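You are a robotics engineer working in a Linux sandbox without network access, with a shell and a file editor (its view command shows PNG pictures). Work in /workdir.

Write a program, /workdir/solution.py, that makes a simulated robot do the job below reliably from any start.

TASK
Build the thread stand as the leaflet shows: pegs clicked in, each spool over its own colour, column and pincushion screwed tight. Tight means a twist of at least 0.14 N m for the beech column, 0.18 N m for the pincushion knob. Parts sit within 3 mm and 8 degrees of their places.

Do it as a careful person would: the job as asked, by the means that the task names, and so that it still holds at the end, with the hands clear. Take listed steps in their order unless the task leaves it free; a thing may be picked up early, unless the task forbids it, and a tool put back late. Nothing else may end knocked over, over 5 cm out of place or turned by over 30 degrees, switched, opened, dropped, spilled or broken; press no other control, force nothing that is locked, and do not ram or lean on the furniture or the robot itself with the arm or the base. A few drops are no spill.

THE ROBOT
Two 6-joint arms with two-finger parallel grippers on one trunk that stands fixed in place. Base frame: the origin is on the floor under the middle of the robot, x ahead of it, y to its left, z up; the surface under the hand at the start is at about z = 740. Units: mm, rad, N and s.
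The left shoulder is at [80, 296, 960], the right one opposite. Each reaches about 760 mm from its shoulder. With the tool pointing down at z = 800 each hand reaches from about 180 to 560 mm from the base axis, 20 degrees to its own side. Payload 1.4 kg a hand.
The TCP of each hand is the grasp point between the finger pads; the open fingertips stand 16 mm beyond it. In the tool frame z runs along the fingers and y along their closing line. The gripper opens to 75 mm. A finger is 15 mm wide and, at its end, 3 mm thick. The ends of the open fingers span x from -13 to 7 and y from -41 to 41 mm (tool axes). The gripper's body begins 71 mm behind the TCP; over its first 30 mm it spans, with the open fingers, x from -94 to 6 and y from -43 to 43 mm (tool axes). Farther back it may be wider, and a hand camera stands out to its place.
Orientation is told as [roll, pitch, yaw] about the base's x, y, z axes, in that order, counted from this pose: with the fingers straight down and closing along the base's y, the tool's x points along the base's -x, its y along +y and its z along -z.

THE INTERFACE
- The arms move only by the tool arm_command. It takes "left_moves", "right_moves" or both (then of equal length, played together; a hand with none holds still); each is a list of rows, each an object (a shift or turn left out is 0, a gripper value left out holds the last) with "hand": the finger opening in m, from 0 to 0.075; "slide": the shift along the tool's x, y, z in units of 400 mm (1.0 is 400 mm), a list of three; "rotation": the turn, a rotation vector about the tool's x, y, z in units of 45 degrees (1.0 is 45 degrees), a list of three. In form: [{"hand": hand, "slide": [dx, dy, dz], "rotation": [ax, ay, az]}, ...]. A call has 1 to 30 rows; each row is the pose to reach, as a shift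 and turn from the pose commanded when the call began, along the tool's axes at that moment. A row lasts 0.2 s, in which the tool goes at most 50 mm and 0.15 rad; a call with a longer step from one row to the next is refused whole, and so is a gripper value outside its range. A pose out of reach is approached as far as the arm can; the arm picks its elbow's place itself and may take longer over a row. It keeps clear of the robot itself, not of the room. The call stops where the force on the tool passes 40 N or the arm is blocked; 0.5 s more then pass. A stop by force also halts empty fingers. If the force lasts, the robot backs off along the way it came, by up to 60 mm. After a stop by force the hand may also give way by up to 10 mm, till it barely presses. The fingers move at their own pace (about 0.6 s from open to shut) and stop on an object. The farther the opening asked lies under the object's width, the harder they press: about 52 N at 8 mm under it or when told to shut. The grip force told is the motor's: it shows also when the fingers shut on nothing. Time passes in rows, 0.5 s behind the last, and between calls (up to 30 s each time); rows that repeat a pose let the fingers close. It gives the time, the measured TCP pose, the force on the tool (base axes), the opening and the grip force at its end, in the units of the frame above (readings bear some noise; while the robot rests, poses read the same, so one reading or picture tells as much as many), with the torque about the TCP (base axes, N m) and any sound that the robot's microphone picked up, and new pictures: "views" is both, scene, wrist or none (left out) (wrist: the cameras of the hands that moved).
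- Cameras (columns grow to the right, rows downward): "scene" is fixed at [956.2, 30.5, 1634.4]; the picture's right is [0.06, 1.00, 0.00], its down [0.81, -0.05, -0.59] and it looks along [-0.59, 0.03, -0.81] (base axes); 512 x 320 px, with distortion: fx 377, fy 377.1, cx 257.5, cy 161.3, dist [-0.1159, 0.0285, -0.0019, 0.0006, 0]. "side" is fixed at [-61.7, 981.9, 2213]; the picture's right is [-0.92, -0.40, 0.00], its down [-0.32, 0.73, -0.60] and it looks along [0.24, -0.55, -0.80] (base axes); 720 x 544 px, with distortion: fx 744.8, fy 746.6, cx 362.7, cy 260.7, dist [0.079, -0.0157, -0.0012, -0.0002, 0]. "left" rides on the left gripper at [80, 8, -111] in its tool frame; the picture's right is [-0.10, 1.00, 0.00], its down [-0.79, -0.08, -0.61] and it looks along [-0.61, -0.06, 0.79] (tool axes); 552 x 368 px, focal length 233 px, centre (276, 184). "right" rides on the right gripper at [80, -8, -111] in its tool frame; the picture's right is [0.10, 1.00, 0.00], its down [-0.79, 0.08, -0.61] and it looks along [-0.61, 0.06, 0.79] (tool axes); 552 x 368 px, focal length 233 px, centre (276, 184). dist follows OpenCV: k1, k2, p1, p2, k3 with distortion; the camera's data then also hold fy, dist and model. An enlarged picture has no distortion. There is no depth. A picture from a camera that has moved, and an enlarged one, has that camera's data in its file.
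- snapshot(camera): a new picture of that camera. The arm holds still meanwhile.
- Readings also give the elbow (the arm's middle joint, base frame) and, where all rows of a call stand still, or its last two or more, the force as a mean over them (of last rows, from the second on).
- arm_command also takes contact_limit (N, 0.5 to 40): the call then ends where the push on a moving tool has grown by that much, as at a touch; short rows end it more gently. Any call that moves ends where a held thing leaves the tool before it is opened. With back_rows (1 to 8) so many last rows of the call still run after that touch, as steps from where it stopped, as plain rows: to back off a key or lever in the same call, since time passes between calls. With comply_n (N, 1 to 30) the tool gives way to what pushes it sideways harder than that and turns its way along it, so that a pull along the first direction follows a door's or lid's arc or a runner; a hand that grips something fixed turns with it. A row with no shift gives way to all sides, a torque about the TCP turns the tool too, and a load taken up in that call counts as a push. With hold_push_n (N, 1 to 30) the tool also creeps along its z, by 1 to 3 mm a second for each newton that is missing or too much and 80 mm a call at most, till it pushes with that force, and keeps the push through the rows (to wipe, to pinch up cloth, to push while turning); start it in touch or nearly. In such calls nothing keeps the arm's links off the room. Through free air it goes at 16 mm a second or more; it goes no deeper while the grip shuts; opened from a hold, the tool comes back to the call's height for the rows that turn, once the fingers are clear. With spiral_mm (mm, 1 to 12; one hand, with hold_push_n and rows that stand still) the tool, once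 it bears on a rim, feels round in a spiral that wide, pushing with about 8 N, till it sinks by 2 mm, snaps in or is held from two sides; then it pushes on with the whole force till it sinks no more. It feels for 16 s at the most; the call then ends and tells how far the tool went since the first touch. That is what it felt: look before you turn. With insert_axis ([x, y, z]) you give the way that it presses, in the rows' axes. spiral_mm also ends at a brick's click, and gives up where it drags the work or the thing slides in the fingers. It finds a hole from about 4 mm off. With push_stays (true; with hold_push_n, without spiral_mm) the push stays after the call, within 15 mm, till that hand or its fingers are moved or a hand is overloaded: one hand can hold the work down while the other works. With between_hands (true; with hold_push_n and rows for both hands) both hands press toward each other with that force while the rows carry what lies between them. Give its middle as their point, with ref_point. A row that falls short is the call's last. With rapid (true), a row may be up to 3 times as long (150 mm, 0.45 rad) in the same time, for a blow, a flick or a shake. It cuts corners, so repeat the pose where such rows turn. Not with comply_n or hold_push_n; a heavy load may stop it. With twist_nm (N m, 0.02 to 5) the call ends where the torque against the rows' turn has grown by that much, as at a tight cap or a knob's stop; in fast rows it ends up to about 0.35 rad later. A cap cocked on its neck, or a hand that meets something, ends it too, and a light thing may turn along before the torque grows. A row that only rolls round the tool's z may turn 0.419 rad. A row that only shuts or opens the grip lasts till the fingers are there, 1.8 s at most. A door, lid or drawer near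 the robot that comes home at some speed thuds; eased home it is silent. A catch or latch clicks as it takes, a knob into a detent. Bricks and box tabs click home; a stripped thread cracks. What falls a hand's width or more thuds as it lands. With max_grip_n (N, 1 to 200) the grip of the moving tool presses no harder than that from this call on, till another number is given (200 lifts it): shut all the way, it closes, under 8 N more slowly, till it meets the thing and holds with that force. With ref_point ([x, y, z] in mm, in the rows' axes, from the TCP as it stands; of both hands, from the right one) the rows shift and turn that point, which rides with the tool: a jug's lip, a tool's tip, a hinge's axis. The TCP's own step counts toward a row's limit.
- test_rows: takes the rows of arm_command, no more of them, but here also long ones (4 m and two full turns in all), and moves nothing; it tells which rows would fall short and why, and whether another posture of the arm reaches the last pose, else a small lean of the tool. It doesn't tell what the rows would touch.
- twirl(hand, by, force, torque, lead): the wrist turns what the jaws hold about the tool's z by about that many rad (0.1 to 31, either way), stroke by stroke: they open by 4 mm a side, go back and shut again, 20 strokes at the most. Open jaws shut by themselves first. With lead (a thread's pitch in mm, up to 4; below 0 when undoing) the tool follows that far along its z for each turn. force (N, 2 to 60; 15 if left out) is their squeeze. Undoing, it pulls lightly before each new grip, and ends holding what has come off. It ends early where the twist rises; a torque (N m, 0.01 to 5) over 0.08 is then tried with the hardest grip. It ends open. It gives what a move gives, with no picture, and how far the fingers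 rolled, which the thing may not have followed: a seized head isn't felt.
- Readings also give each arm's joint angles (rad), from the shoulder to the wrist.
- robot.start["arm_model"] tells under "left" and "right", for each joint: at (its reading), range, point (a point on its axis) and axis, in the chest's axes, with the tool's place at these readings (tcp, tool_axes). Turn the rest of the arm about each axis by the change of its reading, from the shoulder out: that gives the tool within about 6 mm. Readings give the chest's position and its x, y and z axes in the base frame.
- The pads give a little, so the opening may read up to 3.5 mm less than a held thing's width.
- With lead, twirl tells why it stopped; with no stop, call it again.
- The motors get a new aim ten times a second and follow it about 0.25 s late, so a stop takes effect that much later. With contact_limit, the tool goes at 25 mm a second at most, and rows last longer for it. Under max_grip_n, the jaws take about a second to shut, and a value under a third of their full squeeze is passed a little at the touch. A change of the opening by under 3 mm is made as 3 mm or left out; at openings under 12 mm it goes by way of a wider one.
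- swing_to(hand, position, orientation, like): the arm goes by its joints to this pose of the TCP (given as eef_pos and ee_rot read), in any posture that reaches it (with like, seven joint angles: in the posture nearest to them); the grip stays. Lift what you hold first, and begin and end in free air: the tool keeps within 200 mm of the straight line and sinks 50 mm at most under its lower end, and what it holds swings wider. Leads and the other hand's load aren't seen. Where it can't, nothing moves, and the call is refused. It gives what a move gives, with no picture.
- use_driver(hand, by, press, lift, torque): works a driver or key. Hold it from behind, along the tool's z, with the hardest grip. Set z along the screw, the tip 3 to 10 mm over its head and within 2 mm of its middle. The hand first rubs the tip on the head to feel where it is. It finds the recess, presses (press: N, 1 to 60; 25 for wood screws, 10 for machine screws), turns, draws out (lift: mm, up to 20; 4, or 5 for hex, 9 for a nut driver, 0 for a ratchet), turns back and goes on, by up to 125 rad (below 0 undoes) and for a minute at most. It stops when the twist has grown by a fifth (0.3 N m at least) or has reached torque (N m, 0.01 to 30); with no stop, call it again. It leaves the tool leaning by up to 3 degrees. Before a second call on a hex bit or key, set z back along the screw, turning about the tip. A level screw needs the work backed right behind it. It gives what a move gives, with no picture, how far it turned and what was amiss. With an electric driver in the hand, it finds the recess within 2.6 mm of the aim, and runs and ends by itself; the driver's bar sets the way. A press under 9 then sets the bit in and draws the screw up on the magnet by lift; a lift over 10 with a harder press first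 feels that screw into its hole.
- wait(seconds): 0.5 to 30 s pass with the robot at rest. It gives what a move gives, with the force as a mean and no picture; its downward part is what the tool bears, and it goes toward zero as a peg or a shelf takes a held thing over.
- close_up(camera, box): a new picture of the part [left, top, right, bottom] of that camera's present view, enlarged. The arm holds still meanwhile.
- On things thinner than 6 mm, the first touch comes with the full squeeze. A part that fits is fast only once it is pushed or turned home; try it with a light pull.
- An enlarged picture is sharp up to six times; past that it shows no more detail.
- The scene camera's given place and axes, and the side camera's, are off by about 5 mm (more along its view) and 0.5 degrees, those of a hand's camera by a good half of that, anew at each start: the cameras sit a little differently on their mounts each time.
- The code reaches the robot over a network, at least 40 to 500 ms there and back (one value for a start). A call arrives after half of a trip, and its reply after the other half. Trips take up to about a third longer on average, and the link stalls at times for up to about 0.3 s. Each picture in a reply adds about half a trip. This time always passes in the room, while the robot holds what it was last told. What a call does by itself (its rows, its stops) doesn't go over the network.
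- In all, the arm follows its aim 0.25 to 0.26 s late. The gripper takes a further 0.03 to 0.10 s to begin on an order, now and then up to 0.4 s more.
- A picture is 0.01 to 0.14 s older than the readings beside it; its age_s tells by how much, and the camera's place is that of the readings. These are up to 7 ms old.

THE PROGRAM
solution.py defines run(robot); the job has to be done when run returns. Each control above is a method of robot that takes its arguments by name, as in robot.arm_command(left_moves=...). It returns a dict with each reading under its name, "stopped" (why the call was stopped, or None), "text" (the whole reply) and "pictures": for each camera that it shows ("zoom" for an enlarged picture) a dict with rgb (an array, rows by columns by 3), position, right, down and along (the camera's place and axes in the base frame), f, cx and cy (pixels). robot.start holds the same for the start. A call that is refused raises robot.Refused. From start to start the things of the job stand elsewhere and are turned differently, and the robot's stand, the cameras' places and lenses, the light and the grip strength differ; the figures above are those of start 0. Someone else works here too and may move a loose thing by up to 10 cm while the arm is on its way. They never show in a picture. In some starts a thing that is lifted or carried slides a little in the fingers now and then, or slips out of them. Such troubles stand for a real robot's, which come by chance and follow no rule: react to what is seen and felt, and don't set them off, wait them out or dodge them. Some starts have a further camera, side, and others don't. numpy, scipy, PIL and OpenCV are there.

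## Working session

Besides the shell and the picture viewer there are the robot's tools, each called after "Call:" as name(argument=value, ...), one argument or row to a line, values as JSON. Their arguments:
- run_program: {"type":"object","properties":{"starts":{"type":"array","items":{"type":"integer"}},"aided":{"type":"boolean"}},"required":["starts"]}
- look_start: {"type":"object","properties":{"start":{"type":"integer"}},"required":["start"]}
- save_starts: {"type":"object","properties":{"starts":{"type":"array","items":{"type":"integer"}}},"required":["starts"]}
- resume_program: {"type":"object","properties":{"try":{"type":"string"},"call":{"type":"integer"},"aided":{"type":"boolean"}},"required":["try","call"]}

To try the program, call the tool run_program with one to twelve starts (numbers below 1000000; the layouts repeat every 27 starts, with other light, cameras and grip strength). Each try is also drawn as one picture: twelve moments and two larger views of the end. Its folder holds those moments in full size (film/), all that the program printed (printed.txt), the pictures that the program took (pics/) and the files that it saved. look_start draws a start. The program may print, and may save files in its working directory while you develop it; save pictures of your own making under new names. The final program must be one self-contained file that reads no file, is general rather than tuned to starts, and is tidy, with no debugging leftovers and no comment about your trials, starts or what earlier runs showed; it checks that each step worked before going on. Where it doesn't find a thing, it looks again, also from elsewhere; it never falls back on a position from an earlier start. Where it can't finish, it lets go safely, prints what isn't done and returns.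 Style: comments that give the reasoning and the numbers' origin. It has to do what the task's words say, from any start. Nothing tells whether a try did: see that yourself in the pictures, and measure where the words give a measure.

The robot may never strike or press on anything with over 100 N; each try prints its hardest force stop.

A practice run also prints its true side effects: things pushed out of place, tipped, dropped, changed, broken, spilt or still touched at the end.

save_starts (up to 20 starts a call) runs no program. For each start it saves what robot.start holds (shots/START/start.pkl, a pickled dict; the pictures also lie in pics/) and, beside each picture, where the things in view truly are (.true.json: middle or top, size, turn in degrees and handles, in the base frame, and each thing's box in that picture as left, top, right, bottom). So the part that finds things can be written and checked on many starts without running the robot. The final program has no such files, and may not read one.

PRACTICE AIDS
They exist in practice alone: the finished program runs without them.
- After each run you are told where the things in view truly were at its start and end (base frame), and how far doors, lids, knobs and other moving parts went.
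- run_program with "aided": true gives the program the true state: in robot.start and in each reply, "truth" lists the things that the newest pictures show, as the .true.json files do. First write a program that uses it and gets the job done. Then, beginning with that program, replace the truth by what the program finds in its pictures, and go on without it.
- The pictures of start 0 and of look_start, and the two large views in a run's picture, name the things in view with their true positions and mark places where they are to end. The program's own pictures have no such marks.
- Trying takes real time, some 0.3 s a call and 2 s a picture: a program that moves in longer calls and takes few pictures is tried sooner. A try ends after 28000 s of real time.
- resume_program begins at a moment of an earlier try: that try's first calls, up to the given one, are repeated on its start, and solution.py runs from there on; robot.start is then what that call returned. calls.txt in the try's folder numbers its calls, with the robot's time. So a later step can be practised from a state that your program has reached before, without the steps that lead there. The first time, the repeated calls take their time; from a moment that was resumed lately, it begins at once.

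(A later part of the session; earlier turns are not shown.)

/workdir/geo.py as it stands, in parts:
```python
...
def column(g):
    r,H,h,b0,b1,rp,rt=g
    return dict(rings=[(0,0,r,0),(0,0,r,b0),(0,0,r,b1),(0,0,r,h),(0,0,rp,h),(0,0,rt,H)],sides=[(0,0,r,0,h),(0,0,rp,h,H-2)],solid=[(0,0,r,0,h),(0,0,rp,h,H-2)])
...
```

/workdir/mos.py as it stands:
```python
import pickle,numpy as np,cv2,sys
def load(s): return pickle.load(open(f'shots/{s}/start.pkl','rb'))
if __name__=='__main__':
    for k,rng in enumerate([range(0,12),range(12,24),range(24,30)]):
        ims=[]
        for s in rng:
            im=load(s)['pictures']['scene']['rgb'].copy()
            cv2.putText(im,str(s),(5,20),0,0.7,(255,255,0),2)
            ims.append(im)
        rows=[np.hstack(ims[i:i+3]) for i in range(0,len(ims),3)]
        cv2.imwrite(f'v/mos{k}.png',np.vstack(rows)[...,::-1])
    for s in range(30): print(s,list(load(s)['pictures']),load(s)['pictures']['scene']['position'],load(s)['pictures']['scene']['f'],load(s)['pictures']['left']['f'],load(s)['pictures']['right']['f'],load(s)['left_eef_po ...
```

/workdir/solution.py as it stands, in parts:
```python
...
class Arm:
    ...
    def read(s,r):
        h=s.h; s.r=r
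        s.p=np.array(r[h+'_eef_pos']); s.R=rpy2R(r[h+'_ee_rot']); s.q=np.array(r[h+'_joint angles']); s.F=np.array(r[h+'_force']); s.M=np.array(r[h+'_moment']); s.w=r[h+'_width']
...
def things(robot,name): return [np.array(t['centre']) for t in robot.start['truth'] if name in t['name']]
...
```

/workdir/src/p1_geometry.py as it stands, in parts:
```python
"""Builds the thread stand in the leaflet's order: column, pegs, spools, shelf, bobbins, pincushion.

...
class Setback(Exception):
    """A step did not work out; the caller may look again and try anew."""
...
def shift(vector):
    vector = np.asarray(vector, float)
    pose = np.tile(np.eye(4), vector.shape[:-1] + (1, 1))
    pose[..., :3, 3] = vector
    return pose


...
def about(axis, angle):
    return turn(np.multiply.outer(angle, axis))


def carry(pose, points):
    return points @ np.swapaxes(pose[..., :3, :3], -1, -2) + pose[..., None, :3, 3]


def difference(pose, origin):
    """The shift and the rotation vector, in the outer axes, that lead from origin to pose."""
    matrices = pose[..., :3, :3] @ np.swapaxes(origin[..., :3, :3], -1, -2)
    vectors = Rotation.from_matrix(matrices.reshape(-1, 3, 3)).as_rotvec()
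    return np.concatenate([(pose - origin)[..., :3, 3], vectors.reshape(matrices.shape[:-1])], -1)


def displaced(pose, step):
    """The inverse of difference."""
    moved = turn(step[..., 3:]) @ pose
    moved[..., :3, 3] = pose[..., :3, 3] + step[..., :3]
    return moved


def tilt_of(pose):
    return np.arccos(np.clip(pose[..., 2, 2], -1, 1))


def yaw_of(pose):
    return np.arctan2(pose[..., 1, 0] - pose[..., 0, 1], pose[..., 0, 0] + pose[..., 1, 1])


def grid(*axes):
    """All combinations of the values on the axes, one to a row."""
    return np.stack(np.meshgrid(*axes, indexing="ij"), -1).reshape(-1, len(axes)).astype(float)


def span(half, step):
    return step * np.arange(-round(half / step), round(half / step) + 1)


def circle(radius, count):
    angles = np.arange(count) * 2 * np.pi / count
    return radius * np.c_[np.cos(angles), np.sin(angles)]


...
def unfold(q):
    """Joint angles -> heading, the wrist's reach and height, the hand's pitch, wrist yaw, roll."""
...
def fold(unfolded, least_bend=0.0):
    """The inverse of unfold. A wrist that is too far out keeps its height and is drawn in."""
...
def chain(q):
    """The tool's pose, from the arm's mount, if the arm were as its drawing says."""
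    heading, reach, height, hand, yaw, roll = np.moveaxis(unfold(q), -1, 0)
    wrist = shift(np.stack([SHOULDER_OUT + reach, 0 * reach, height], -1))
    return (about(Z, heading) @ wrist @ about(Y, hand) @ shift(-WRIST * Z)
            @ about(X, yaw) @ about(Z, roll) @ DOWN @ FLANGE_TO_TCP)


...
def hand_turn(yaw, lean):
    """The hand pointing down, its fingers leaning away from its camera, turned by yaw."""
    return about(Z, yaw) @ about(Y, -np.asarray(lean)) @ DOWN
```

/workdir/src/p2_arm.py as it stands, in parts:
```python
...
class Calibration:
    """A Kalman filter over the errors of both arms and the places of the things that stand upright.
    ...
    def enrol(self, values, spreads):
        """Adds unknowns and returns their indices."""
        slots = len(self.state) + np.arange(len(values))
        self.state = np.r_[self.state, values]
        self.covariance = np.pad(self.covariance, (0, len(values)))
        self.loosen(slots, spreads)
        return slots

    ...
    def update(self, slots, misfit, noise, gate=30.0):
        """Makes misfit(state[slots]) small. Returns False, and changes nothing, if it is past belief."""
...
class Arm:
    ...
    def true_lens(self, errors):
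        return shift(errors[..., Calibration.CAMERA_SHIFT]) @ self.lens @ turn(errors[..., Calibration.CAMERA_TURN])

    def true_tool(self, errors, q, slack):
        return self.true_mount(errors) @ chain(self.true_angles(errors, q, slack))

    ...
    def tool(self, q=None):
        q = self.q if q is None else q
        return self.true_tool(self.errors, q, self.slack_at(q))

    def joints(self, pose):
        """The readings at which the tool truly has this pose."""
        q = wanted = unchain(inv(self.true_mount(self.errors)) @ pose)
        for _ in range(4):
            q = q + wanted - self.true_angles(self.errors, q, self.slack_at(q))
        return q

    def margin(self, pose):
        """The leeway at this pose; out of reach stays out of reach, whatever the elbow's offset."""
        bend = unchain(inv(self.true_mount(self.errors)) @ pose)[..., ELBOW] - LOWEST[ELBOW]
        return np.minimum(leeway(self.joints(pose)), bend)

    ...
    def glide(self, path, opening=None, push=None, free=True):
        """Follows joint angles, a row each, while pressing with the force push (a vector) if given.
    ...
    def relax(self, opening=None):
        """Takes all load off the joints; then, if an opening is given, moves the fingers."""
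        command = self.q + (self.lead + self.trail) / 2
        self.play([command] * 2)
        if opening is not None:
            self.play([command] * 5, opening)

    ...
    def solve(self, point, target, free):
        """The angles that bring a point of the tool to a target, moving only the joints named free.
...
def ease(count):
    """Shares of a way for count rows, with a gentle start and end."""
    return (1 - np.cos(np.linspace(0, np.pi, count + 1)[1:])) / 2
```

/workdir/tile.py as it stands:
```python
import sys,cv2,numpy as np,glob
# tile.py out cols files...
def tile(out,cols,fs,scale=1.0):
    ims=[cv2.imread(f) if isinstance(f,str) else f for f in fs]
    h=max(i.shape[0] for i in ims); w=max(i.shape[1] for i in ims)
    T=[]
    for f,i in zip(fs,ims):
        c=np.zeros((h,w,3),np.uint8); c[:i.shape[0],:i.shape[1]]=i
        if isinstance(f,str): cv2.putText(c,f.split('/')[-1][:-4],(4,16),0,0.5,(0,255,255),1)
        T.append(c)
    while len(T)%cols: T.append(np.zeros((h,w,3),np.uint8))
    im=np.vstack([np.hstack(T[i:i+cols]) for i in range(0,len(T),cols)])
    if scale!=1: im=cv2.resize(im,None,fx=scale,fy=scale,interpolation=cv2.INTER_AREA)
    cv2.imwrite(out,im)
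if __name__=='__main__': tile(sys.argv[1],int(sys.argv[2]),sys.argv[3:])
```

View /workdir/v/a.png

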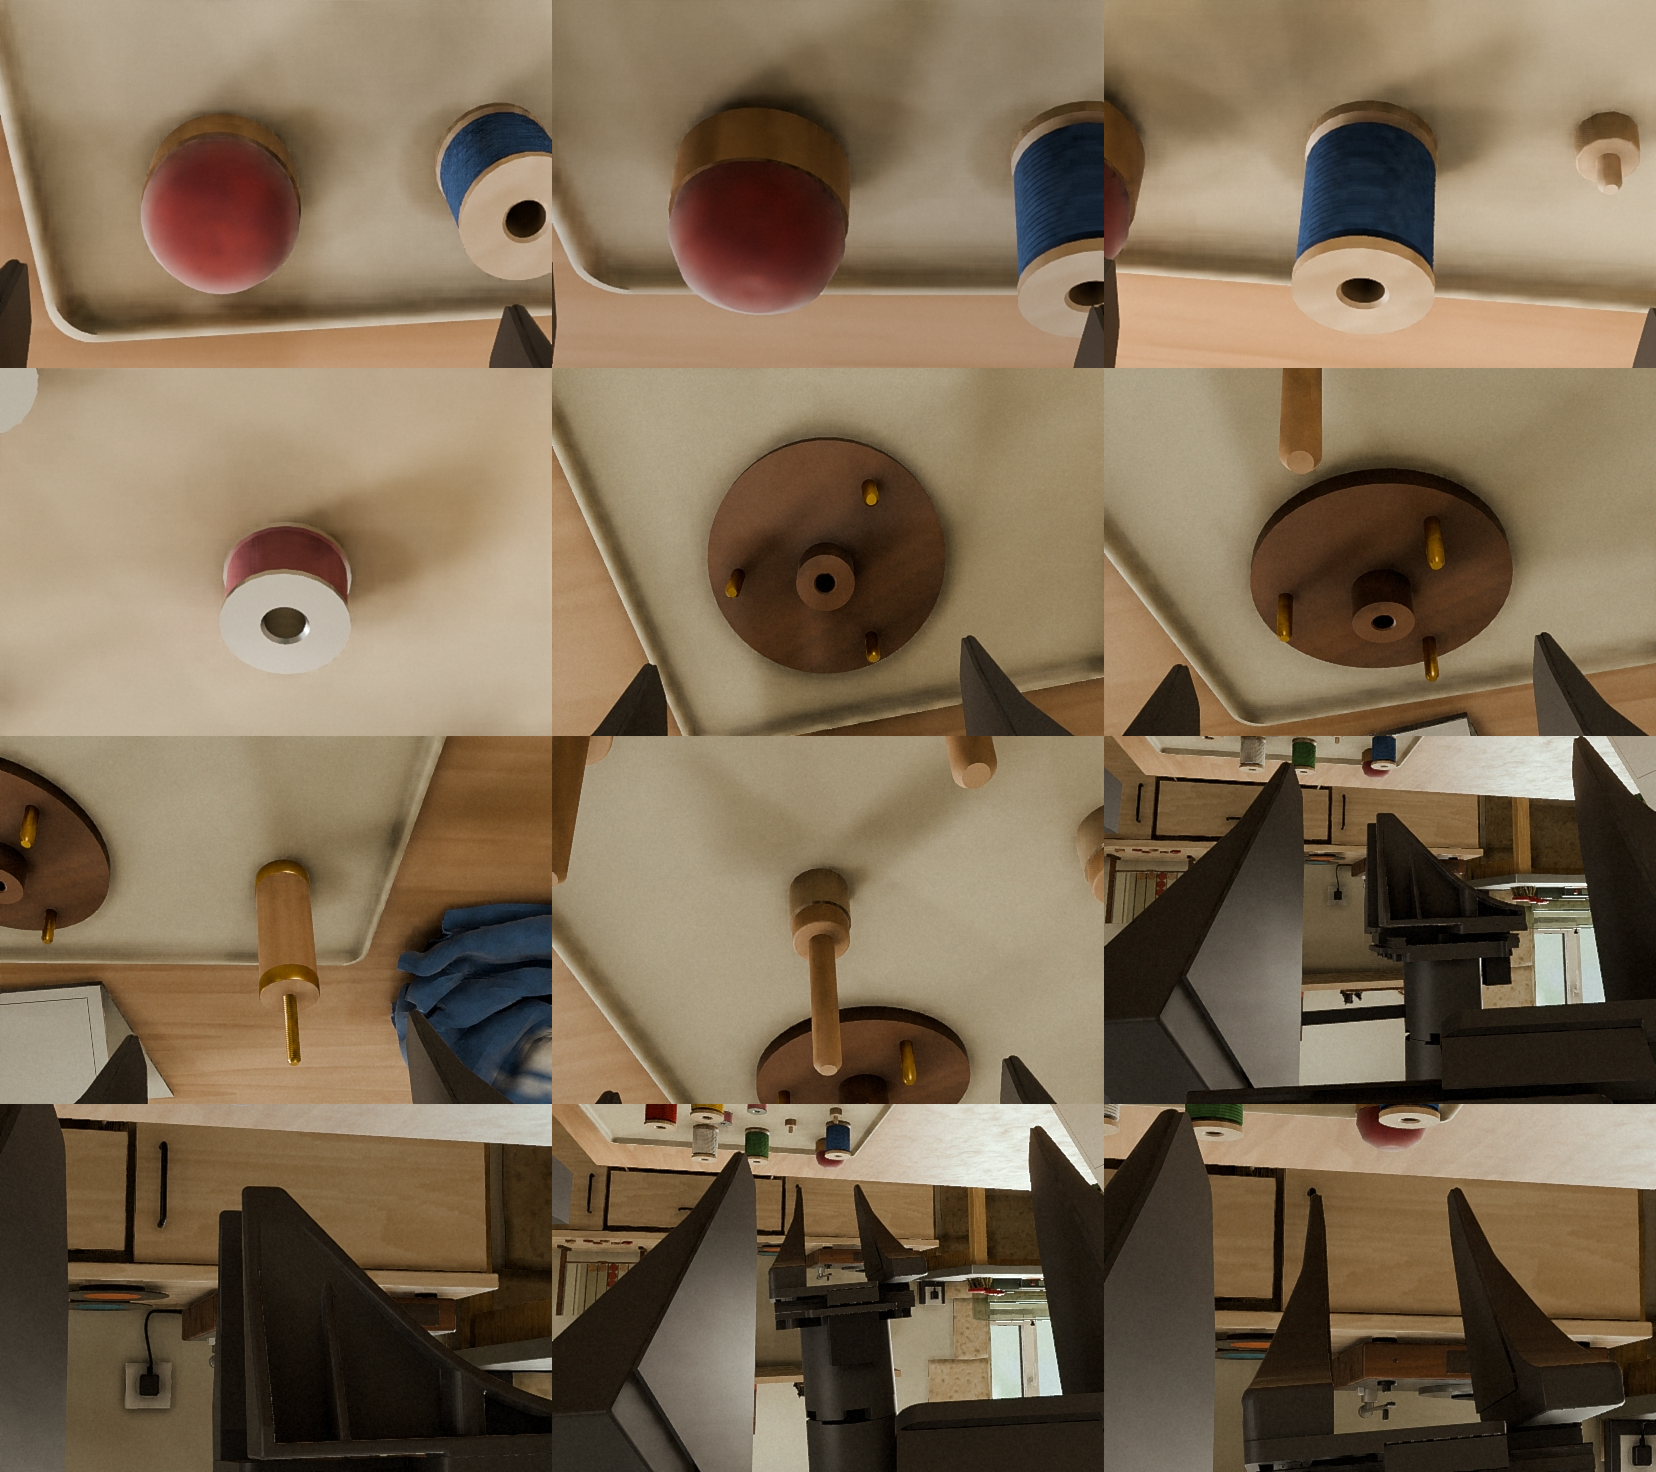

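```bash
cd /workdir && cat > src/p3_parts.py <<'EOF'


# ---------------------------------------------------------------------------------------- the parts

class Shape:
    """A thing as upright cylinders: rows of x, y, radius, bottom, top, with their marks and colours.

    The marks say which edges show in a picture: t the top rim, b the bottom rim, s the two sides,
    d the outline of a dome. A cylinder without height is a hole's mouth or a painted disc.
    """

    def __init__(self, *layers):
        self.solids = np.array([(0, 0, *layer[:3]) for layer in layers], float).reshape(-1, 5)
        self.marks = [layer[3] for layer in layers]
        self.colours = [layer[4] for layer in layers]

    def plus(self, other, *places):
        """This shape together with a copy of another at each place."""
        whole = Shape()
        whole.solids = np.vstack([self.solids] + [other.solids + (x, y, 0, z, z) for x, y, z in places])
        whole.marks = self.marks + other.marks * len(places)
        whole.colours = self.colours + other.colours * len(places)
        return whole

    @property
    def radius(self):
        return (norm(self.solids[:, :2], axis=1) + self.solids[:, 2]).max()

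    @property
    def top(self):
        return self.solids[:, 4].max()

    def edges(self, eye, step):
        """Points, step apart, on the edges as seen from eye: places, directions and edge numbers."""
        found = []
        for (x, y, radius, bottom, top), marks in zip(self.solids, self.marks):
            count = max(10, int(2 * np.pi * radius / step))
            ring = np.c_[circle(1.0, count), np.zeros(count)]
            for mark, z in (("b", bottom), ("t", top)):
                if mark in marks:
                    found.append(((x, y, z) + radius * ring, np.cross(Z, ring)))
            towards = eye - (x, y, bottom)
            if "s" in marks and norm(towards[:2]) > 1.2 * radius:
                count = max(2, int(0.7 * (top - bottom) / step))
                rise = np.outer((np.arange(count) + 0.5) / count * (top - bottom), Z)
                for side in (1, -1):
                    angle = np.arctan2(towards[1], towards[0]) + side * np.arccos(radius / norm(towards[:2]))
                    foot = np.array([x + radius * np.cos(angle), y + radius * np.sin(angle), bottom])
                    found.append((foot + rise, np.tile(side * Z, (count, 1))))
            if "d" in marks:
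                # Scaled to a unit ball, the outline is the circle where the sight lines touch.
                scale = np.array([radius, radius, top - bottom])
                far = norm(towards / scale)
                axes = np.linalg.svd((towards / scale)[None])[2]
                points = towards / scale / far ** 2 + np.sqrt(1 - 1 / far ** 2) * ring[:, :2] @ axes[1:]
                upper = points[:, 2] > 0
                found.append(((x, y, bottom) + points[upper] * scale, np.cross(towards / scale, points[upper]) * scale))
        numbers = np.repeat(np.arange(len(found)), [len(points) for points, _ in found])
        directions = np.vstack([directions for _, directions in found])
        return np.vstack([points for points, _ in found]), directions / norm(directions, axis=1)[:, None], numbers

    def patches(self, eye):
        """Points on the coloured faces that are turned to eye, and their colours' names."""
        points, names = [], []
        for (x, y, radius, bottom, top), marks, colour in zip(self.solids, self.marks, self.colours):
            if colour is None:
                continue
            bearing = np.arctan2(eye[1] - y, eye[0] - x)
            if "d" in marks:
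                spots = [(0.6 * radius, bearing + angle, bottom + 0.8 * (top - bottom)) for angle in span(2.5, 1.25)]
            elif "t" in marks:
                spots = [(0.75 * radius, bearing + angle, top) for angle in span(2.7, 0.9)]
            else:
                spots = [(radius, bearing + angle, bottom + share * (top - bottom))
                         for angle in (-0.5, 0.5) for share in (0.3, 0.5, 0.7)]
            points += [(x + out * np.cos(angle), y + out * np.sin(angle), z) for out, angle, z in spots]
            names += [colour] * len(spots)
        return np.array(points), np.array(names)


def blocked(points, eye, solids):
    """Which sight lines from the points to eye pass through one of the upright cylinders."""
    solids = solids[solids[:, 4] - solids[:, 3] > 0.5] + (0, 0, -0.15, 0.15, -0.15)   # no face hides its own rim
    sight = eye - points
    offset = points[:, None, :2] - solids[:, :2]
    flat = (sight[:, :2] ** 2).sum(1)[:, None] + 1e-9
    middle = -(offset * sight[:, None, :2]).sum(2) / flat
    square = middle ** 2 - ((offset ** 2).sum(2) - solids[:, 2] ** 2) / flat
    half = np.sqrt(np.maximum(square, 0))
    low, high = ((solids[:, column] - points[:, 2:]) / (sight[:, 2:] + 1e-9) for column in (3, 4))
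    enters = np.maximum(np.maximum(middle - half, np.minimum(low, high)), 0)
    leaves = np.minimum(np.minimum(middle + half, np.maximum(low, high)), 1)
    return (enters < leaves).any(1)


def gap(points, solids):
    """The least distance from a cloud of points (or from each of a stack of clouds) to the cylinders."""
    least = np.full(points.shape[:-2], 1000.0)
    for x, y, radius, bottom, top in solids:
        beside = np.hypot(points[..., 0] - x, points[..., 1] - y) - radius
        beyond = np.maximum(points[..., 2] - top, bottom - points[..., 2])
        distance = np.hypot(np.maximum(beside, 0), np.maximum(beyond, 0)) + np.minimum(np.maximum(beside, beyond), 0)
        least = np.minimum(least, distance.min(-1))
    return least


class Kind:
    """What is the same for all things of one sort.

    width: across where it is gripped. hold: how high the pads take it. foot: the height at which it
    stands. sides: 1 for a thing with a front, 3 for the shelf, 0 for round things. reversible: either
    end may be up.
    """

    def __init__(self, name, shape, count, width=0.0, hold=0.0, foot=743.0, sides=0, reversible=False):
        self.name, self.shape, self.count = name, shape, count
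        self.width, self.hold, self.foot, self.sides, self.reversible = width, hold, foot, sides, reversible


class Thing:
    def __init__(self, kind, pose):
        self.kind, self.pose = kind, pose
        self.colour = None
        self.slots = None         # its place among the calibration's unknowns, while it stands upright
        self.seat = None          # once it is mounted: its pose on the base

    def __str__(self):
        return f"{self.colour} {self.kind.name}" if self.colour else self.kind.name

    @property
    def place(self):
        return self.pose[:3, 3]

    @property
    def upright(self):
        return tilt_of(self.pose) < 0.15

    def solids(self):
        """Its cylinders in the room; a thing that lies is covered by a row of upright ones."""
        solids = self.kind.shape.solids
        if not self.upright:
            solids = np.array([(x, y, radius, z, z) for x, y, radius, bottom, top in solids
                               for z in np.linspace(bottom, top, int((top - bottom) / max(radius, 4)) + 2)])
        low, high = (carry(self.pose, solids[:, [0, 1, column]]) for column in (3, 4))
        bulge = 0 if self.upright else solids[:, 2] * np.sin(tilt_of(self.pose))
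        return np.c_[low[:, :2], solids[:, 2], low[:, 2] - bulge, high[:, 2] + bulge]


# The sizes were measured in close pictures from several sides. A part's origin is the middle of its
# foot; the base's is the middle of its top face.
TABLE, TRAY = 740.0, 744.0
COLOURS = ("red", "yellow", "green", "blue", "white")
SOCKETS = np.c_[circle(62.0, 5), np.zeros(5)]
SHELF_PINS = np.c_[circle(35.0, 3), np.zeros(3)]

BASE = Kind("base", Shape((90, -20, -20, "b", None), (86, -20, 0, "t", None), (42, 0, 0, "t", "walnut"),
                          (15.8, 0, 3.3, "t", None), (3, 3.3, 20, "", None))
            .plus(Shape((21.5, 0, 0, "t", None), (8.8, 0, 12.2, "ts", None), (4, 12.2, 12.2, "t", None)), *SOCKETS),
            1, foot=760.0, sides=5)
BASE.shape.marks[2] = ""
COLUMN = Kind("column", Shape((13.3, 0, 7.4, "bs", None), (13.3, 7.4, 62.4, "bs", "beech"), (13.3, 62.4, 70, "bts", None),
                              (2.75, 70, 102, "bs", None), (1.8, 102, 104, "t", None)),
              1, width=26.6, hold=42.0)
PEG = Kind("peg", Shape((3.5, 0, 9.65, "", None), (9, 9.65, 17.2, "bts", "beech"), (4.03, 17.2, 63, "s", "beech"),
                        (2.6, 63, 67, "t", None)),
           5, width=8.0, hold=38.0, foot=747.0)
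SPOOL = Kind("spool", Shape((14.8, 0, 3.5, "b", None), (14.4, 3.5, 36.5, "bs", "thread"), (14.8, 36.5, 40, "bt", "pale"),
                            (5.7, 40, 40, "t", None)),
             5, width=29.6, hold=25.0, reversible=True)
SHELF = Kind("shelf", Shape((47, 0, 6.9, "bt", "walnut"), (11, 6.9, 22, "bts", None), (3.8, 22, 22, "t", None))
             .plus(Shape((2.57, 6.9, 23, "s", None), (1.67, 23, 25.7, "t", None)), *SHELF_PINS),
             1, width=22.0, hold=16.0, sides=3)
BOBBIN = Kind("bobbin", Shape((10.5, 0, 1.1, "b", None), (9.85, 1.1, 10.9, "bs", "pink"), (10.5, 10.9, 12, "bt", "steel"),
                              (3.9, 12, 12, "t", None)),
              3, width=21.0, hold=8.0, reversible=True)
CUSHION = Kind("pincushion", Shape((19, 0, 14, "bs", "beech"), (18, 14, 20, "bs", None), (18, 20, 34, "d", "velvet")),
               1, width=38.0, hold=9.0)
PARTS = (COLUMN, PEG, SPOOL, SHELF, BOBBIN, CUSHION)


# ---------------------------------------------------------------------------------------- the hand's bulk
# In the tool's axes, from the robot's description and from pictures of one hand taken by the other.

FINGER_Z = (16, 0, -9, -20, -26, -44, -56)
FINGER_FRONT = (-6, -19, -27, -38, -45, -68, -90)      # the back edge is straight, at x = 7
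FINGER_THICK = (3, 6, 7, 12, 15, 27, 27)
BOXES = (((-94, 10), (-45, 45), (-150, -60)),          # the gripper's body
         ((10, 70), (-10, 10), (-135, -118)),          # the camera's bracket
         ((62, 108), (-30, 30), (-143, -98)))          # the camera


def finger_points(opening, step=6.0):
    points = []
    for z in np.linspace(FINGER_Z[0], FINGER_Z[-1], int(72 / step) + 1):
        front, thick = (np.interp(-z, np.negative(FINGER_Z), values) for values in (FINGER_FRONT, FINGER_THICK))
        across = np.linspace(0, thick, int(thick / step / 1.5) + 2) + opening / 2
        layer = grid(np.linspace(7, front, int((7 - front) / step) + 2), across, [z])
        rim = np.isin(layer[:, 0], (7, front)) | np.isin(layer[:, 1], across[[0, -1]])
        points.append(layer[rim])
    return np.vstack(points)


def box_points(limits, step=11.0):
    points = grid(*(np.linspace(low, high, int((high - low) / step) + 2) for low, high in limits))
    return points[(points[:, 2] == limits[2][1]) | np.isin(points[:, 0], limits[0])]


def hand_points(opening):
    finger = finger_points(opening)
    return np.vstack([finger, finger * (1, -1, 1), *map(box_points, BOXES)])


def hand_faces(opening):
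    """The faces of the convex pieces that can stand in the hand camera's sight."""
    finger = finger_points(opening, 12.0)
    pieces = [piece * (1, side, 1) for side in (1, -1) for piece in (finger[finger[:, 2] > -21], finger[finger[:, 2] < -19])]
    pieces.append(grid((-94, 12), (-62, 62), (-150, -52)))
    return [np.unique(ConvexHull(piece).equations.round(6), axis=0) for piece in pieces]


def behind_hand(points, eye, faces):
    """Which sight lines, in the tool's axes, pass through the hand."""
    hidden = np.zeros(len(points), bool)
    for planes in faces:
        start, end = points @ planes[:, :3].T + planes[:, 3] - 0.3, eye @ planes[:, :3].T + planes[:, 3] - 0.3
        crossing = start / (start - end + 1e-12)
        enters = np.where(start > 0, np.where(end > 0, np.inf, crossing), 0).max(1)
        leaves = np.where((end > 0) & (start <= 0), crossing, 1).min(1)
        hidden |= enters < leaves
    return hidden
EOF
cat > src/p4_vision.py <<'EOF'


# ---------------------------------------------------------------------------------------- seeing

class Sighting:
    """A fitted pose with its covariance, and the share of the model's edges that the picture bears out."""

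    def __init__(self, pose, covariance, support, coverage):
        self.pose, self.covariance, self.support, self.coverage = pose, covariance, support, coverage


class View:
    """A picture of a hand camera, with the arm's state when it was taken."""

    def __init__(self, arm, rgb, focal, centre):
        self.arm, self.rgb, self.focal, self.centre = arm, rgb, focal, centre
        self.q, self.slack, self.faces = arm.q, arm.slack, hand_faces(arm.opening)
        self.size = np.array(rgb.shape[1::-1])
        # Logarithms make an edge as strong in dim light as in bright; the 25 keeps the grain in the darks down.
        self.image = cv2.GaussianBlur(np.log(rgb.astype(np.float32) + 25), (0, 0), 0.8)
        self.grain = None
        self.refresh()

    @classmethod
    def take(cls, arm, points):
        """An enlarged picture that just holds these points of the room."""
        local = carry(inv(arm.tool() @ arm.true_lens(arm.errors)), points)
        pixels = np.clip(local[:, :2] / np.maximum(local[:, 2:], 1) * arm.focal + arm.centre, 0, arm.size)
        half = arm.size / 2 * np.clip((np.ptp(pixels, axis=0) / arm.size).max(), 1 / 6, 1)   # sharp up to six times
        middle = np.clip((pixels.min(0) + pixels.max(0)) / 2, half, arm.size - half)
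        box = np.round(np.r_[middle - half, middle + half]).astype(int).tolist()
        picture = arm.robot.close_up(camera=arm.side, box=box)["pictures"]["zoom"]
        return cls(arm, np.asarray(picture["rgb"]), picture["f"], np.array([picture["cx"], picture["cy"]]))

    def refresh(self):
        """Places the camera by the calibration as it now stands."""
        self.tool = self.arm.true_tool(self.arm.errors, self.q, self.slack)
        self.camera = self.tool @ self.arm.true_lens(self.arm.errors)
        self.eye = self.camera[:3, 3]

    def reduced(self, point, pixels_per_mm):
        """The same view, no finer than so many pixels to a millimetre at a point."""
        scale = pixels_per_mm * norm(point - self.eye) / self.focal
        if scale > 0.9:
            return self
        view = View.__new__(View)
        view.__dict__.update(self.__dict__, focal=self.focal * scale, centre=self.centre * scale, grain=None)
        view.image = cv2.GaussianBlur(cv2.resize(self.image, None, fx=scale, fy=scale, interpolation=cv2.INTER_AREA), (0, 0), 0.7)
        view.size = np.array(view.image.shape[1::-1])
        return view

    def project(self, points):
        local = (points - self.eye) @ self.camera[:3, :3]
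        return local[..., :2] / np.maximum(local[..., 2:], 1) * self.focal + self.centre - 0.5

    def sample(self, image, pixels, border=cv2.BORDER_REPLICATE):
        flat = pixels.astype(np.float32).reshape(len(pixels), -1, 2)
        return cv2.remap(image, flat, None, cv2.INTER_LINEAR, borderMode=border).reshape(*pixels.shape[:-1], -1)

    def shows(self, points, solids=None):
        """Which points lie in the picture, and neither behind the hand nor behind the cylinders."""
        pixels = self.project(points)
        seen = (pixels > 3).all(1) & (pixels < self.size - 4).all(1)
        to_tool = inv(self.tool)
        seen &= ~behind_hand(carry(to_tool, points), carry(to_tool, self.eye[None])[0], self.faces)
        return seen if solids is None else seen & ~blocked(points, self.eye, solids)

    def outline(self, shape, pose, spacing):
        """The edge points of a shape that it doesn't hide itself, in its axes, with their normals in the picture."""
        eye = carry(inv(pose), self.eye[None])[0]
        points, directions, numbers = shape.edges(eye, spacing * norm(eye) / self.focal)
        keep = ~blocked(points, eye, shape.solids)
        points, directions = points[keep], directions[keep]
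        along = self.project(carry(pose, points + 0.05 * directions)) - self.project(carry(pose, points))
        return points, along[:, ::-1] * (1, -1) / (norm(along, axis=1)[:, None] + 1e-12), numbers[keep]

    def edges_across(self, pixels, normals, reach):
        """The edges that cross each normal within reach pixels: how far out, and how clear (0 to 1)."""
        steps = np.arange(-reach - 2, reach + 3.0)
        lines = pixels[:, None] + steps[:, None] * normals[:, None]
        sideways = (normals[:, ::-1] * (1, -1))[:, None]
        profile = sum(self.sample(self.image, lines + offset * sideways) for offset in (-2, 0, 2)) / 3
        slope = (profile[:, 2:] - profile[:, :-2]) / 2
        grey = slope.mean(2)
        # Changes of hue count double: shadows change the brightness alone.
        strength = np.sqrt(grey ** 2 + 4 * ((slope - grey[..., None]) ** 2).mean(2))
        before, peak, after = strength[:, :-2], strength[:, 1:-1], strength[:, 2:]
        offsets = steps[2:-2] + np.clip(0.5 * (before - after) / np.minimum(before - 2 * peak + after, -1e-9), -0.5, 0.5)
        return offsets, ((peak > before) & (peak >= after)) * peak ** 2 / (peak ** 2 + 0.03 ** 2)

    def fit(self, shape, pose, spreads, solids=None, reaches=(6, 3, 3), expected=None):
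        """Moves a shape from a first pose onto the picture's edges.

        spreads (a covariance of shift and turn) says how far it may stray from the expected pose.
        """
        expected = pose if expected is None else expected
        prior = inv(spreads)
        for reach in reaches:
            points, normals, _ = self.outline(shape, pose, 5.0)
            seen = self.shows(carry(pose, points), solids)
            if seen.sum() < 12:
                return Sighting(pose, spreads, 0.0, 0.0)
            points, normals = points[seen], normals[seen]
            pixels = self.project(carry(pose, points))
            offsets, clarity = self.edges_across(pixels, normals, reach)
            rows = np.arange(len(points))
            # Each point follows the clearest edge near it, and "near" narrows from round to round.
            for near in np.geomspace(0.6 * reach, max(0.2 * reach, 0.6), 5):
                places = carry(pose, points)
                errors = offsets - ((self.project(places) - pixels) * normals).sum(1)[:, None]
                weights = clarity * np.exp(-0.5 * (errors / near) ** 2)
                best = weights.argmax(1)
                weights, errors = weights[rows, best], errors[rows, best]
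                local = (places - self.eye) @ self.camera[:3, :3]
                pull = np.c_[normals, -(normals * local[:, :2]).sum(1) / local[:, 2]] * self.focal / local[:, 2:]
                pull = pull @ self.camera[:3, :3].T
                slope = np.c_[pull, np.cross(places - pose[:3, 3], pull)]
                weighted = slope.T * weights / 4                     # neighbouring points err alike
                covariance = inv(weighted @ slope + prior)
                pose = displaced(pose, covariance @ (weighted @ errors - prior @ difference(pose, expected)))
        return Sighting(pose, covariance, weights.mean(), seen.mean())

    def scan(self, shape, pose, offsets, solids=None):
        """How well the picture's edges run along a shape's outline (up to 0.5), for each shift of its pose."""
        if self.grain is None:
            smooth = cv2.GaussianBlur(self.image, (0, 0), 1.0)
            across, down = (cv2.Sobel(smooth, -1, *order) / 8 for order in ((1, 0), (0, 1)))
            across, down = (2 * slope - slope.mean(2, keepdims=True) for slope in (across, down))
            xx, xy, yy = (across * across).mean(2), (across * down).mean(2), (down * down).mean(2)
            self.grain = cv2.GaussianBlur(np.dstack([xx - yy, 2 * xy]) / (xx + yy + 0.015 ** 2)[..., None], (0, 0), 1.2)
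        points, normals, _ = self.outline(shape, pose, 5.0)
        points = carry(pose, points)
        seen = self.shows(points, solids)
        if seen.mean() < 0.3:
            return np.zeros(len(offsets))
        pick = np.flatnonzero(seen)[::seen.sum() // 150 + 1]
        doubled = np.c_[normals[pick, 0] ** 2 - normals[pick, 1] ** 2, 2 * normals[pick, 0] * normals[pick, 1]]
        grain = self.sample(self.grain, self.project(points[pick] + offsets[:, None]), cv2.BORDER_CONSTANT)
        return np.einsum("ijk,jk->i", grain, doubled) / len(pick) / 2


def spread(shift_mm, turn_rad):
    """A covariance of shift and turn from spreads, given for all three axes alike or for each."""
    return np.diag(np.r_[np.broadcast_to(shift_mm, 3), np.broadcast_to(turn_rad, 3)] ** 2.0)
EOF
cat > build.py <<'EOF'
import sys,glob
src=''.join(open(f).read() for f in sorted(glob.glob('/workdir/src/p[0-9]*.py')))
for n in sys.argv[1:]: src+='\n\n'+open(f'/workdir/src/{n}.py').read()
open('/workdir/solution.py','w').write(src)
open('/workdir/lib.py','w').write(''.join(open(f).read() for f in sorted(glob.glob('/workdir/src/p[0-9]*.py'))))
compile(src,'solution.py','exec')
EOF
python3 build.py && cat > t1.py <<'EOF'
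from lib import *
import pickle,time
from mos import load
from tile import tile
np.set_printoptions(linewidth=200,suppress=True,precision=3)
class Rb: pass
r=Rb(); r.start=load(0); cal=Calibration(); ims=[]
for side in ('left','right'):
    a=Arm(r,side,cal); print(a.q,r.start[side+'_joint angles'],a.tool()[:3,3],r.start[side+'_eef_pos'],abs(a.joints(a.tool())-a.q).max()); print(a.lens)
    p=r.start['pictures'][side]; v=View(a,p['rgb'],p['f'],np.array([p['cx'],p['cy']]))
    px=grid(np.arange(0,552,2),np.arange(0,368,2)); pts=carry(v.camera,np.c_[(px-v.centre+.5)/v.focal,np.ones(len(px))]*300)
    t=time.time(); s=v.shows(pts); print(time.time()-t,len(hand_points(30)))
    im=cv2.resize(p['rgb'][...,::-1],None,fx=1.5,fy=1.5).copy()
    for u in px[~s]: im[int(u[1]*1.5),int(u[0]*1.5)]=(0,255,0)
    ims.append(im)
p=r.start['pictures']['side']; 
tile('v/a.png',2,ims)
EOF
python3 t1.py
```

```text
[-0.193  0.113  1.697  1.341 -0.005  0.188] [0.194, 0.112, 0.0, 1.696, 1.34, 1.566, 0.188] [310.197 241.88  982.898] [310.2, 241.9, 982.9] 4.440892098500626e-16
[[  -0.097   -0.787   -0.61    78.833]
 [   0.995   -0.076   -0.06     7.594]
 [   0.001   -0.613    0.79  -111.528]
 [   0.       0.       0.       1.   ]]
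0.05187034606933594 999
[-0.416  0.118  1.788  1.27  -0.003  0.4  ] [-0.417, 0.117, 0.0, 1.789, 1.269, 1.574, -0.401] [ 284.625 -418.633  959.549] [284.7, -418.6, 959.6] 2.220446049250313e-16
[[   0.098   -0.787   -0.609   78.978]
 [   0.995    0.078    0.06    -7.342]
 [   0.      -0.612    0.791 -111.411]
 [   0.       0.       0.       1.   ]]
0.0420382022857666 999
```

View /workdir/v/a.png

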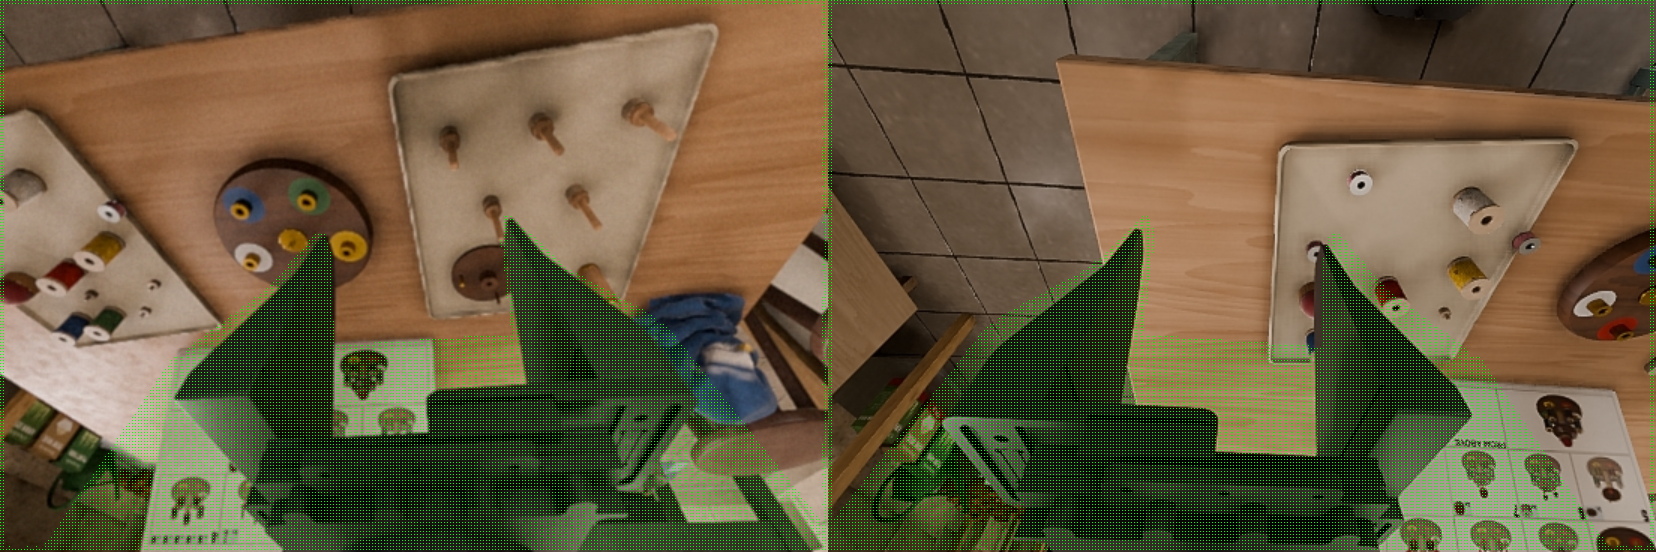

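```bash
cd /workdir && sed -i 's/pieces.append(grid((-94, 12), (-62, 62), (-150, -52)))/pieces.append(grid((-94, 12), (-62, 62), (-150, -68)))/' src/p3_parts.py && cat >> src/p4_vision.py <<'EOF'


def peaks(scores, places, apart, count):
    """The indices of the best scores whose places lie apart."""
    scores, best = scores.copy(), []
    while len(best) < count and scores.max() > 0:
        best.append(scores.argmax())
        scores[norm(places - places[best[-1]], axis=1) < apart] = 0
    return best


def search(view, shape, starts, offsets, spreads, solids, tries=3):
    """The best fit of a shape among the start poses shifted by the offsets."""
    coarse = view.reduced(starts[0][:3, 3], sharpness(shape))
    scores = np.concatenate([coarse.scan(shape, start, offsets, solids) for start in starts])
    poses = (shift(offsets) @ np.array(starts)[:, None]).reshape(-1, 4, 4)
    landmarks = carry(poses, np.array([[0, 0, 0], [0, 0, shape.top]])).reshape(-1, 6)
    best = Sighting(starts[0], spreads, 0.0, 0.0)
    for index in peaks(scores, landmarks, 5 / sharpness(shape), tries):
        rough = coarse.fit(shape, poses[index], spreads, solids, (6, 4))
        sighting = view.fit(shape, rough.pose, spreads, solids, (5, 3, 3), poses[index])
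        best = max(best, sighting, key=lambda one: one.support)
    return best


def sharpness(shape):
    """Pixels to a millimetre for a search: enough for the outline, too few for the thread's texture."""
    return float(np.clip(40 / shape.radius, 0.7, 2.0))
EOF
cat > src/p5_bench.py <<'EOF'


# ---------------------------------------------------------------------------------------- the work place

class Bench:
    """The two arms and what is known to stand before them."""

    CHEST = 130.0          # the robot's own front reaches this far ahead
    SIGHT = np.array([-np.sin(0.3), 0, np.cos(0.3)])   # the middle of the camera's sector that the fingers leave free

    def __init__(self, robot):
        self.robot = robot
        self.calibration = Calibration()
        self.arms = [Arm(robot, side, self.calibration) for side in ("left", "right")]
        self.things = []
        self.base = None
        self.working = None
        # Until all things are found the hands stay above the tallest of them, the column.
        self.floor = TRAY + COLUMN.shape.top + 15

    def solids(self, *without):
        skipped = [*without, *(arm.held for arm in self.arms)]
        return np.vstack([np.zeros((0, 5))] + [thing.solids() for thing in self.things if thing not in skipped])

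    # ---- moving about

    def clearance(self, tools, points, solids):
        """How near points that ride with the tool come to anything, for each of the tool's poses."""
        cloud = carry(tools, points)
        # The fingertips have to go down to the table; the rest stays above the trays' rims.
        floor = self.floor + np.interp(points[:, 2], (-10, 10), (8, -15))
        room = np.minimum((cloud[..., 2] - floor).min(-1), (cloud[..., 0] - self.CHEST).min(-1))
        low, high = cloud.reshape(-1, 3).min(0) - 30, cloud.reshape(-1, 3).max(0) + 30
        near = ((solids[:, :2] + solids[:, 2:3] > low[:2]) & (solids[:, :2] - solids[:, 2:3] < high[:2])).all(1)
        near &= (solids[:, 4] > low[2]) & (solids[:, 4] - solids[:, 3] > 0.5)
        return np.minimum(room, gap(cloud, solids[near]))

    def use(self, arm):
        """Gives the space to this arm: the other one goes out to its own side."""
        if self.working is not arm:
            other = self.arms[arm is self.arms[0]]
            self.travel(other, shift([270, 470 * other.sign, 980]) @ hand_turn(0.7 * other.sign, 0))
            self.working = arm

    def travel(self, arm, pose, opening=None):
        """Takes the tool up, across and down to a pose, as high as it takes to clear everything."""
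        points = hand_points(max(arm.opening, opening or 0))
        if arm.held:
            points = np.vstack([points, carry(arm.grasp, arm.held.kind.shape.rims())])
        solids = self.solids()
        start, goal = unfold(arm.q), unfold(arm.joints(pose))
        heights = np.array([arm.tool()[2, 3], pose[2, 3]])
        enough = min(20, self.clearance(np.array([arm.tool(), pose]), points, solids).min() - 1)
        ways = []
        for rise in (0, 20, 45, 80, 120, 170):
            tops = np.array([start, goal]) + np.outer(heights.max() + rise - heights, np.eye(6)[2])
            way = np.vstack([np.linspace(start, tops[0], 8), np.linspace(*tops, 24), np.linspace(tops[1], goal, 8)])
            way = fold(way, least_bend=0.15)
            ways.append((self.clearance(arm.tool(way), points, solids).min(), way))
            if ways[-1][0] >= enough:
                break
        way = max(ways, key=lambda one: one[0])[1]
        steps = difference(chain(way[1:]), chain(way[:-1]))
        length = np.r_[0, np.cumsum(np.maximum(norm(steps[:, :3], axis=1), 320 * norm(steps[:, 3:], axis=1)) + 1e-6)]
        marks = length[-1] * ease(int(length[-1] / 26) + 4)
        arm.glide(np.array([np.interp(marks, length, angles) for angles in way.T]).T, opening)

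    def viewpoint(self, arm, target, distance, yaw=0.0, lean=0.2, thing=None):
        """The pose nearest to the wished one from which the hand camera has the target in free sight.

        yaw counts from the line between the arm's shoulder and the target.
        """
        options = grid(span(1.5, 0.15), np.arange(-0.1, 0.75, 0.1), distance * np.array([0.85, 1, 1.2, 1.45]))
        outward = target - arm.mount[:3, 3]
        turns = hand_turn(np.arctan2(outward[1], outward[0]) + options[:, 0], options[:, 1])
        tools = shift(target) @ turns @ shift(-np.outer(options[:, 2], self.SIGHT) - arm.lens[:3, 3])
        cost = abs(options[:, 0] - yaw) + 2 * abs(options[:, 1] - lean) + 3 * abs(np.log(options[:, 2] / distance))
        cost[arm.margin(tools) < 0.05] = np.inf
        points, solids = hand_points(arm.WIDEST), self.solids()
        for index in np.argsort(cost)[:np.isfinite(cost).sum()]:
            if self.clearance(tools[index], points, solids) > 25:
                return tools[index]
        raise Setback(f"the {arm.side} hand can't get a view of {np.round(target)}")

    # ---- looking

    def look(self, arm, thing, around=10.0):
        """A picture that holds a thing and so many millimetres round it."""
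        shape = thing.kind.shape
        ring = circle(shape.radius + around, 8)
        points = np.vstack([np.c_[ring, np.full(8, z)] for z in (shape.solids[:, 3].min(), shape.top)])
        return View.take(arm, carry(thing.pose, points))

    def sight(self, view, thing, radius, depth=0.0, any_yaw=False):
        """Looks for a thing in a view, within a radius of where it is thought to be."""
        shape, sides = thing.kind.shape, thing.kind.sides
        step = 2.5 / sharpness(shape)
        yaws = np.arange(0, 2 * np.pi / sides, 0.16) if sides and any_yaw else [0.0]
        starts = [thing.pose @ about(Z, yaw) for yaw in yaws]
        offsets = grid(span(radius, step), span(radius, step), span(depth, 4 * step))
        return search(view, shape, starts, offsets, spread((20, 20, 5 + depth), (0.06, 0.06, 0.2)), self.solids(thing))

    def learn(self, view, thing, sighting):
        """Corrects the calibration and the thing's place by a sighting of it standing upright."""
        arm, calibration = view.arm, self.calibration
        seen = inv(view.camera) @ sighting.pose
        # The distance comes from the size in the picture, and the models' radii are good to about 0.1 mm.
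        ray = sighting.pose[:3, 3] - view.eye
        noise = 4 * sighting.covariance + spread(0.0, 0.3 / thing.kind.shape.radius)
        noise[:3, :3] += np.outer(ray, ray) * (0.12 / thing.kind.shape.radius + 0.001) ** 2

        def misfit(unknowns):
            errors, place = unknowns[:, :-4], unknowns[:, -4:]
            pose = arm.true_tool(errors, view.q, view.slack) @ arm.true_lens(errors) @ seen
            return difference(pose, shift(place[:, :3]) @ about(Z, place[:, 3]))

        def update():
            return calibration.update(np.r_[arm.slots, thing.slots], misfit, noise + calibration.UNEXPLAINED)

        if thing.slots is None or not update():
            # A new thing, or one that has been moved: only its height is known. Loose parts stand on
            # the table or a tray, 4 mm apart.
            known = thing.kind in (BASE, PEG)
            thing.slots = calibration.enrol([*sighting.pose[:2, 3], thing.kind.foot, yaw_of(sighting.pose)],
                                            [100, 100, 0.3 if known else 4, 1])
            if not update():
                thing.slots = None
        for other in self.things:
            if other.slots is not None:
                other.pose = shift(calibration.state[other.slots[:3]]) @ about(Z, calibration.state[other.slots[3]])
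        # The next move starts from this very posture, so this sighting counts for more than the filter's
        # mean. The filter only lends it the height and the knowledge that the thing stands level.
        view.refresh()
        pose = view.camera @ seen
        if thing.slots is not None:
            level = shift([*pose[:2, 3], thing.pose[2, 3]]) @ about(Z, yaw_of(pose))
            doubt = np.diag([0.5 + calibration.covariance[thing.slots[2], thing.slots[2]], 0.003 ** 2, 0.003 ** 2])
            pose = displaced(pose, noise[:, 2:5] @ np.linalg.solve(noise[2:5, 2:5] + doubt, difference(level, pose)[2:5]))
        thing.pose = shift(pose[:3, 3]) @ about(Z, yaw_of(pose))
EOF
python3 - <<'EOF'
import re
p='/workdir/src/p3_parts.py'; s=open(p).read()
s=s.replace('''    def edges(self, eye, step):''','''    def rims(self):
        """Points round the top and the bottom of each cylinder."""
        return np.vstack([np.c_[(x, y) + circle(radius, int(radius) + 4), np.full(int(radius) + 4, z)]
                          for x, y, radius, bottom, top in self.solids for z in (bottom, top)])

    def edges(self, eye, step):''')
open(p,'w').write(s)
EOF
cat > src/dev.py <<'EOF'
# ---- dev hooks
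import pickle, time
np.set_printoptions(linewidth=200, suppress=True, precision=2)
LOG = []
def dump_view(v, tag, **more):
    LOG.append(dict(tag=tag, side=v.arm.side, rgb=v.rgb, focal=v.focal, centre=v.centre, q=v.q, slack=v.slack, opening=v.arm.opening, errors=v.arm.errors.copy(), **more))
def save_log(robot, **more):
    start = dict(robot.start)
    pickle.dump(dict(log=LOG, start=start, **more), open('log.pkl', 'wb'))
def true_things(robot, name): return [t for t in robot.start['truth'] if name in t['name']]
EOF
cat > src/x_survey.py <<'EOF'
def run(robot):
    b = Bench(robot)
    base = Thing(BASE, shift([430, 10, 760])); first = True
    for arm in b.arms:
        b.use(arm)
        for k, (dist, yaw, lean) in enumerate([(400, 0, .3), (290, -1.1, 0), (290, 1.1, 0), (300, -.5, .5), (300, .5, .5)]):
            pose = b.viewpoint(arm, base.place, dist, yaw, lean)
            b.travel(arm, pose, 75)
            e = difference(arm.tool(), pose)
            rad = 150 if first else 50 if k == 0 else 25
            v = b.look(arm, base, rad)
            t0 = time.time()
            s = b.sight(v, base, rad, 14 if k == 0 else 0, any_yaw=first)
            dump_view(v, 'base', pose=s.pose, support=s.support)
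            d = difference(s.pose, base.pose)
            if first: b.things.append(base); b.base = base; first = False
            if s.support > 0.45: b.learn(v, base, s)
            print(arm.side, k, 'arrive', e[:3], np.degrees(e[3:]), 'sup %.2f cov %.2f' % (s.support, s.coverage), 'd', d[:3], np.degrees(d[3:]), 'base', base.place, base.slots, 't %.1f' % (time.time() - t0), 'lag', (arm.lead * 1e3).round(), (arm.trail * 1e3).round())
        for dx, dy in ((-50, 130), (-50, 340), (140, 340), (140, 110)):
            target = np.array([base.place[0] + dx, base.place[1] + dy * arm.sign, 750])
            pose = b.viewpoint(arm, target, 360, 0, .25)
            b.travel(arm, pose)
            v = View.take(arm, np.c_[circle(150, 8), np.zeros(8)] + target); dump_view(v, 'survey', target=target)
        arm.relax(0)
        v = View.take(arm, carry(arm.tool(), np.array([[7, 0, 16.]]))); dump_view(v, 'tip')
        arm.relax(75)
        print(arm.side, 'off', np.degrees(arm.errors[:6]), 'play', np.degrees(arm.errors[6:12]), 'cam', arm.errors[21:24], np.sqrt(np.diag(b.calibration.covariance)[arm.slots][21:24]))
    save_log(robot, state=b.calibration.state, cov=b.calibration.covariance, base=base.pose, slots=base.slots)
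EOF
python3 build.py dev x_survey
```

```text
(no output)
```

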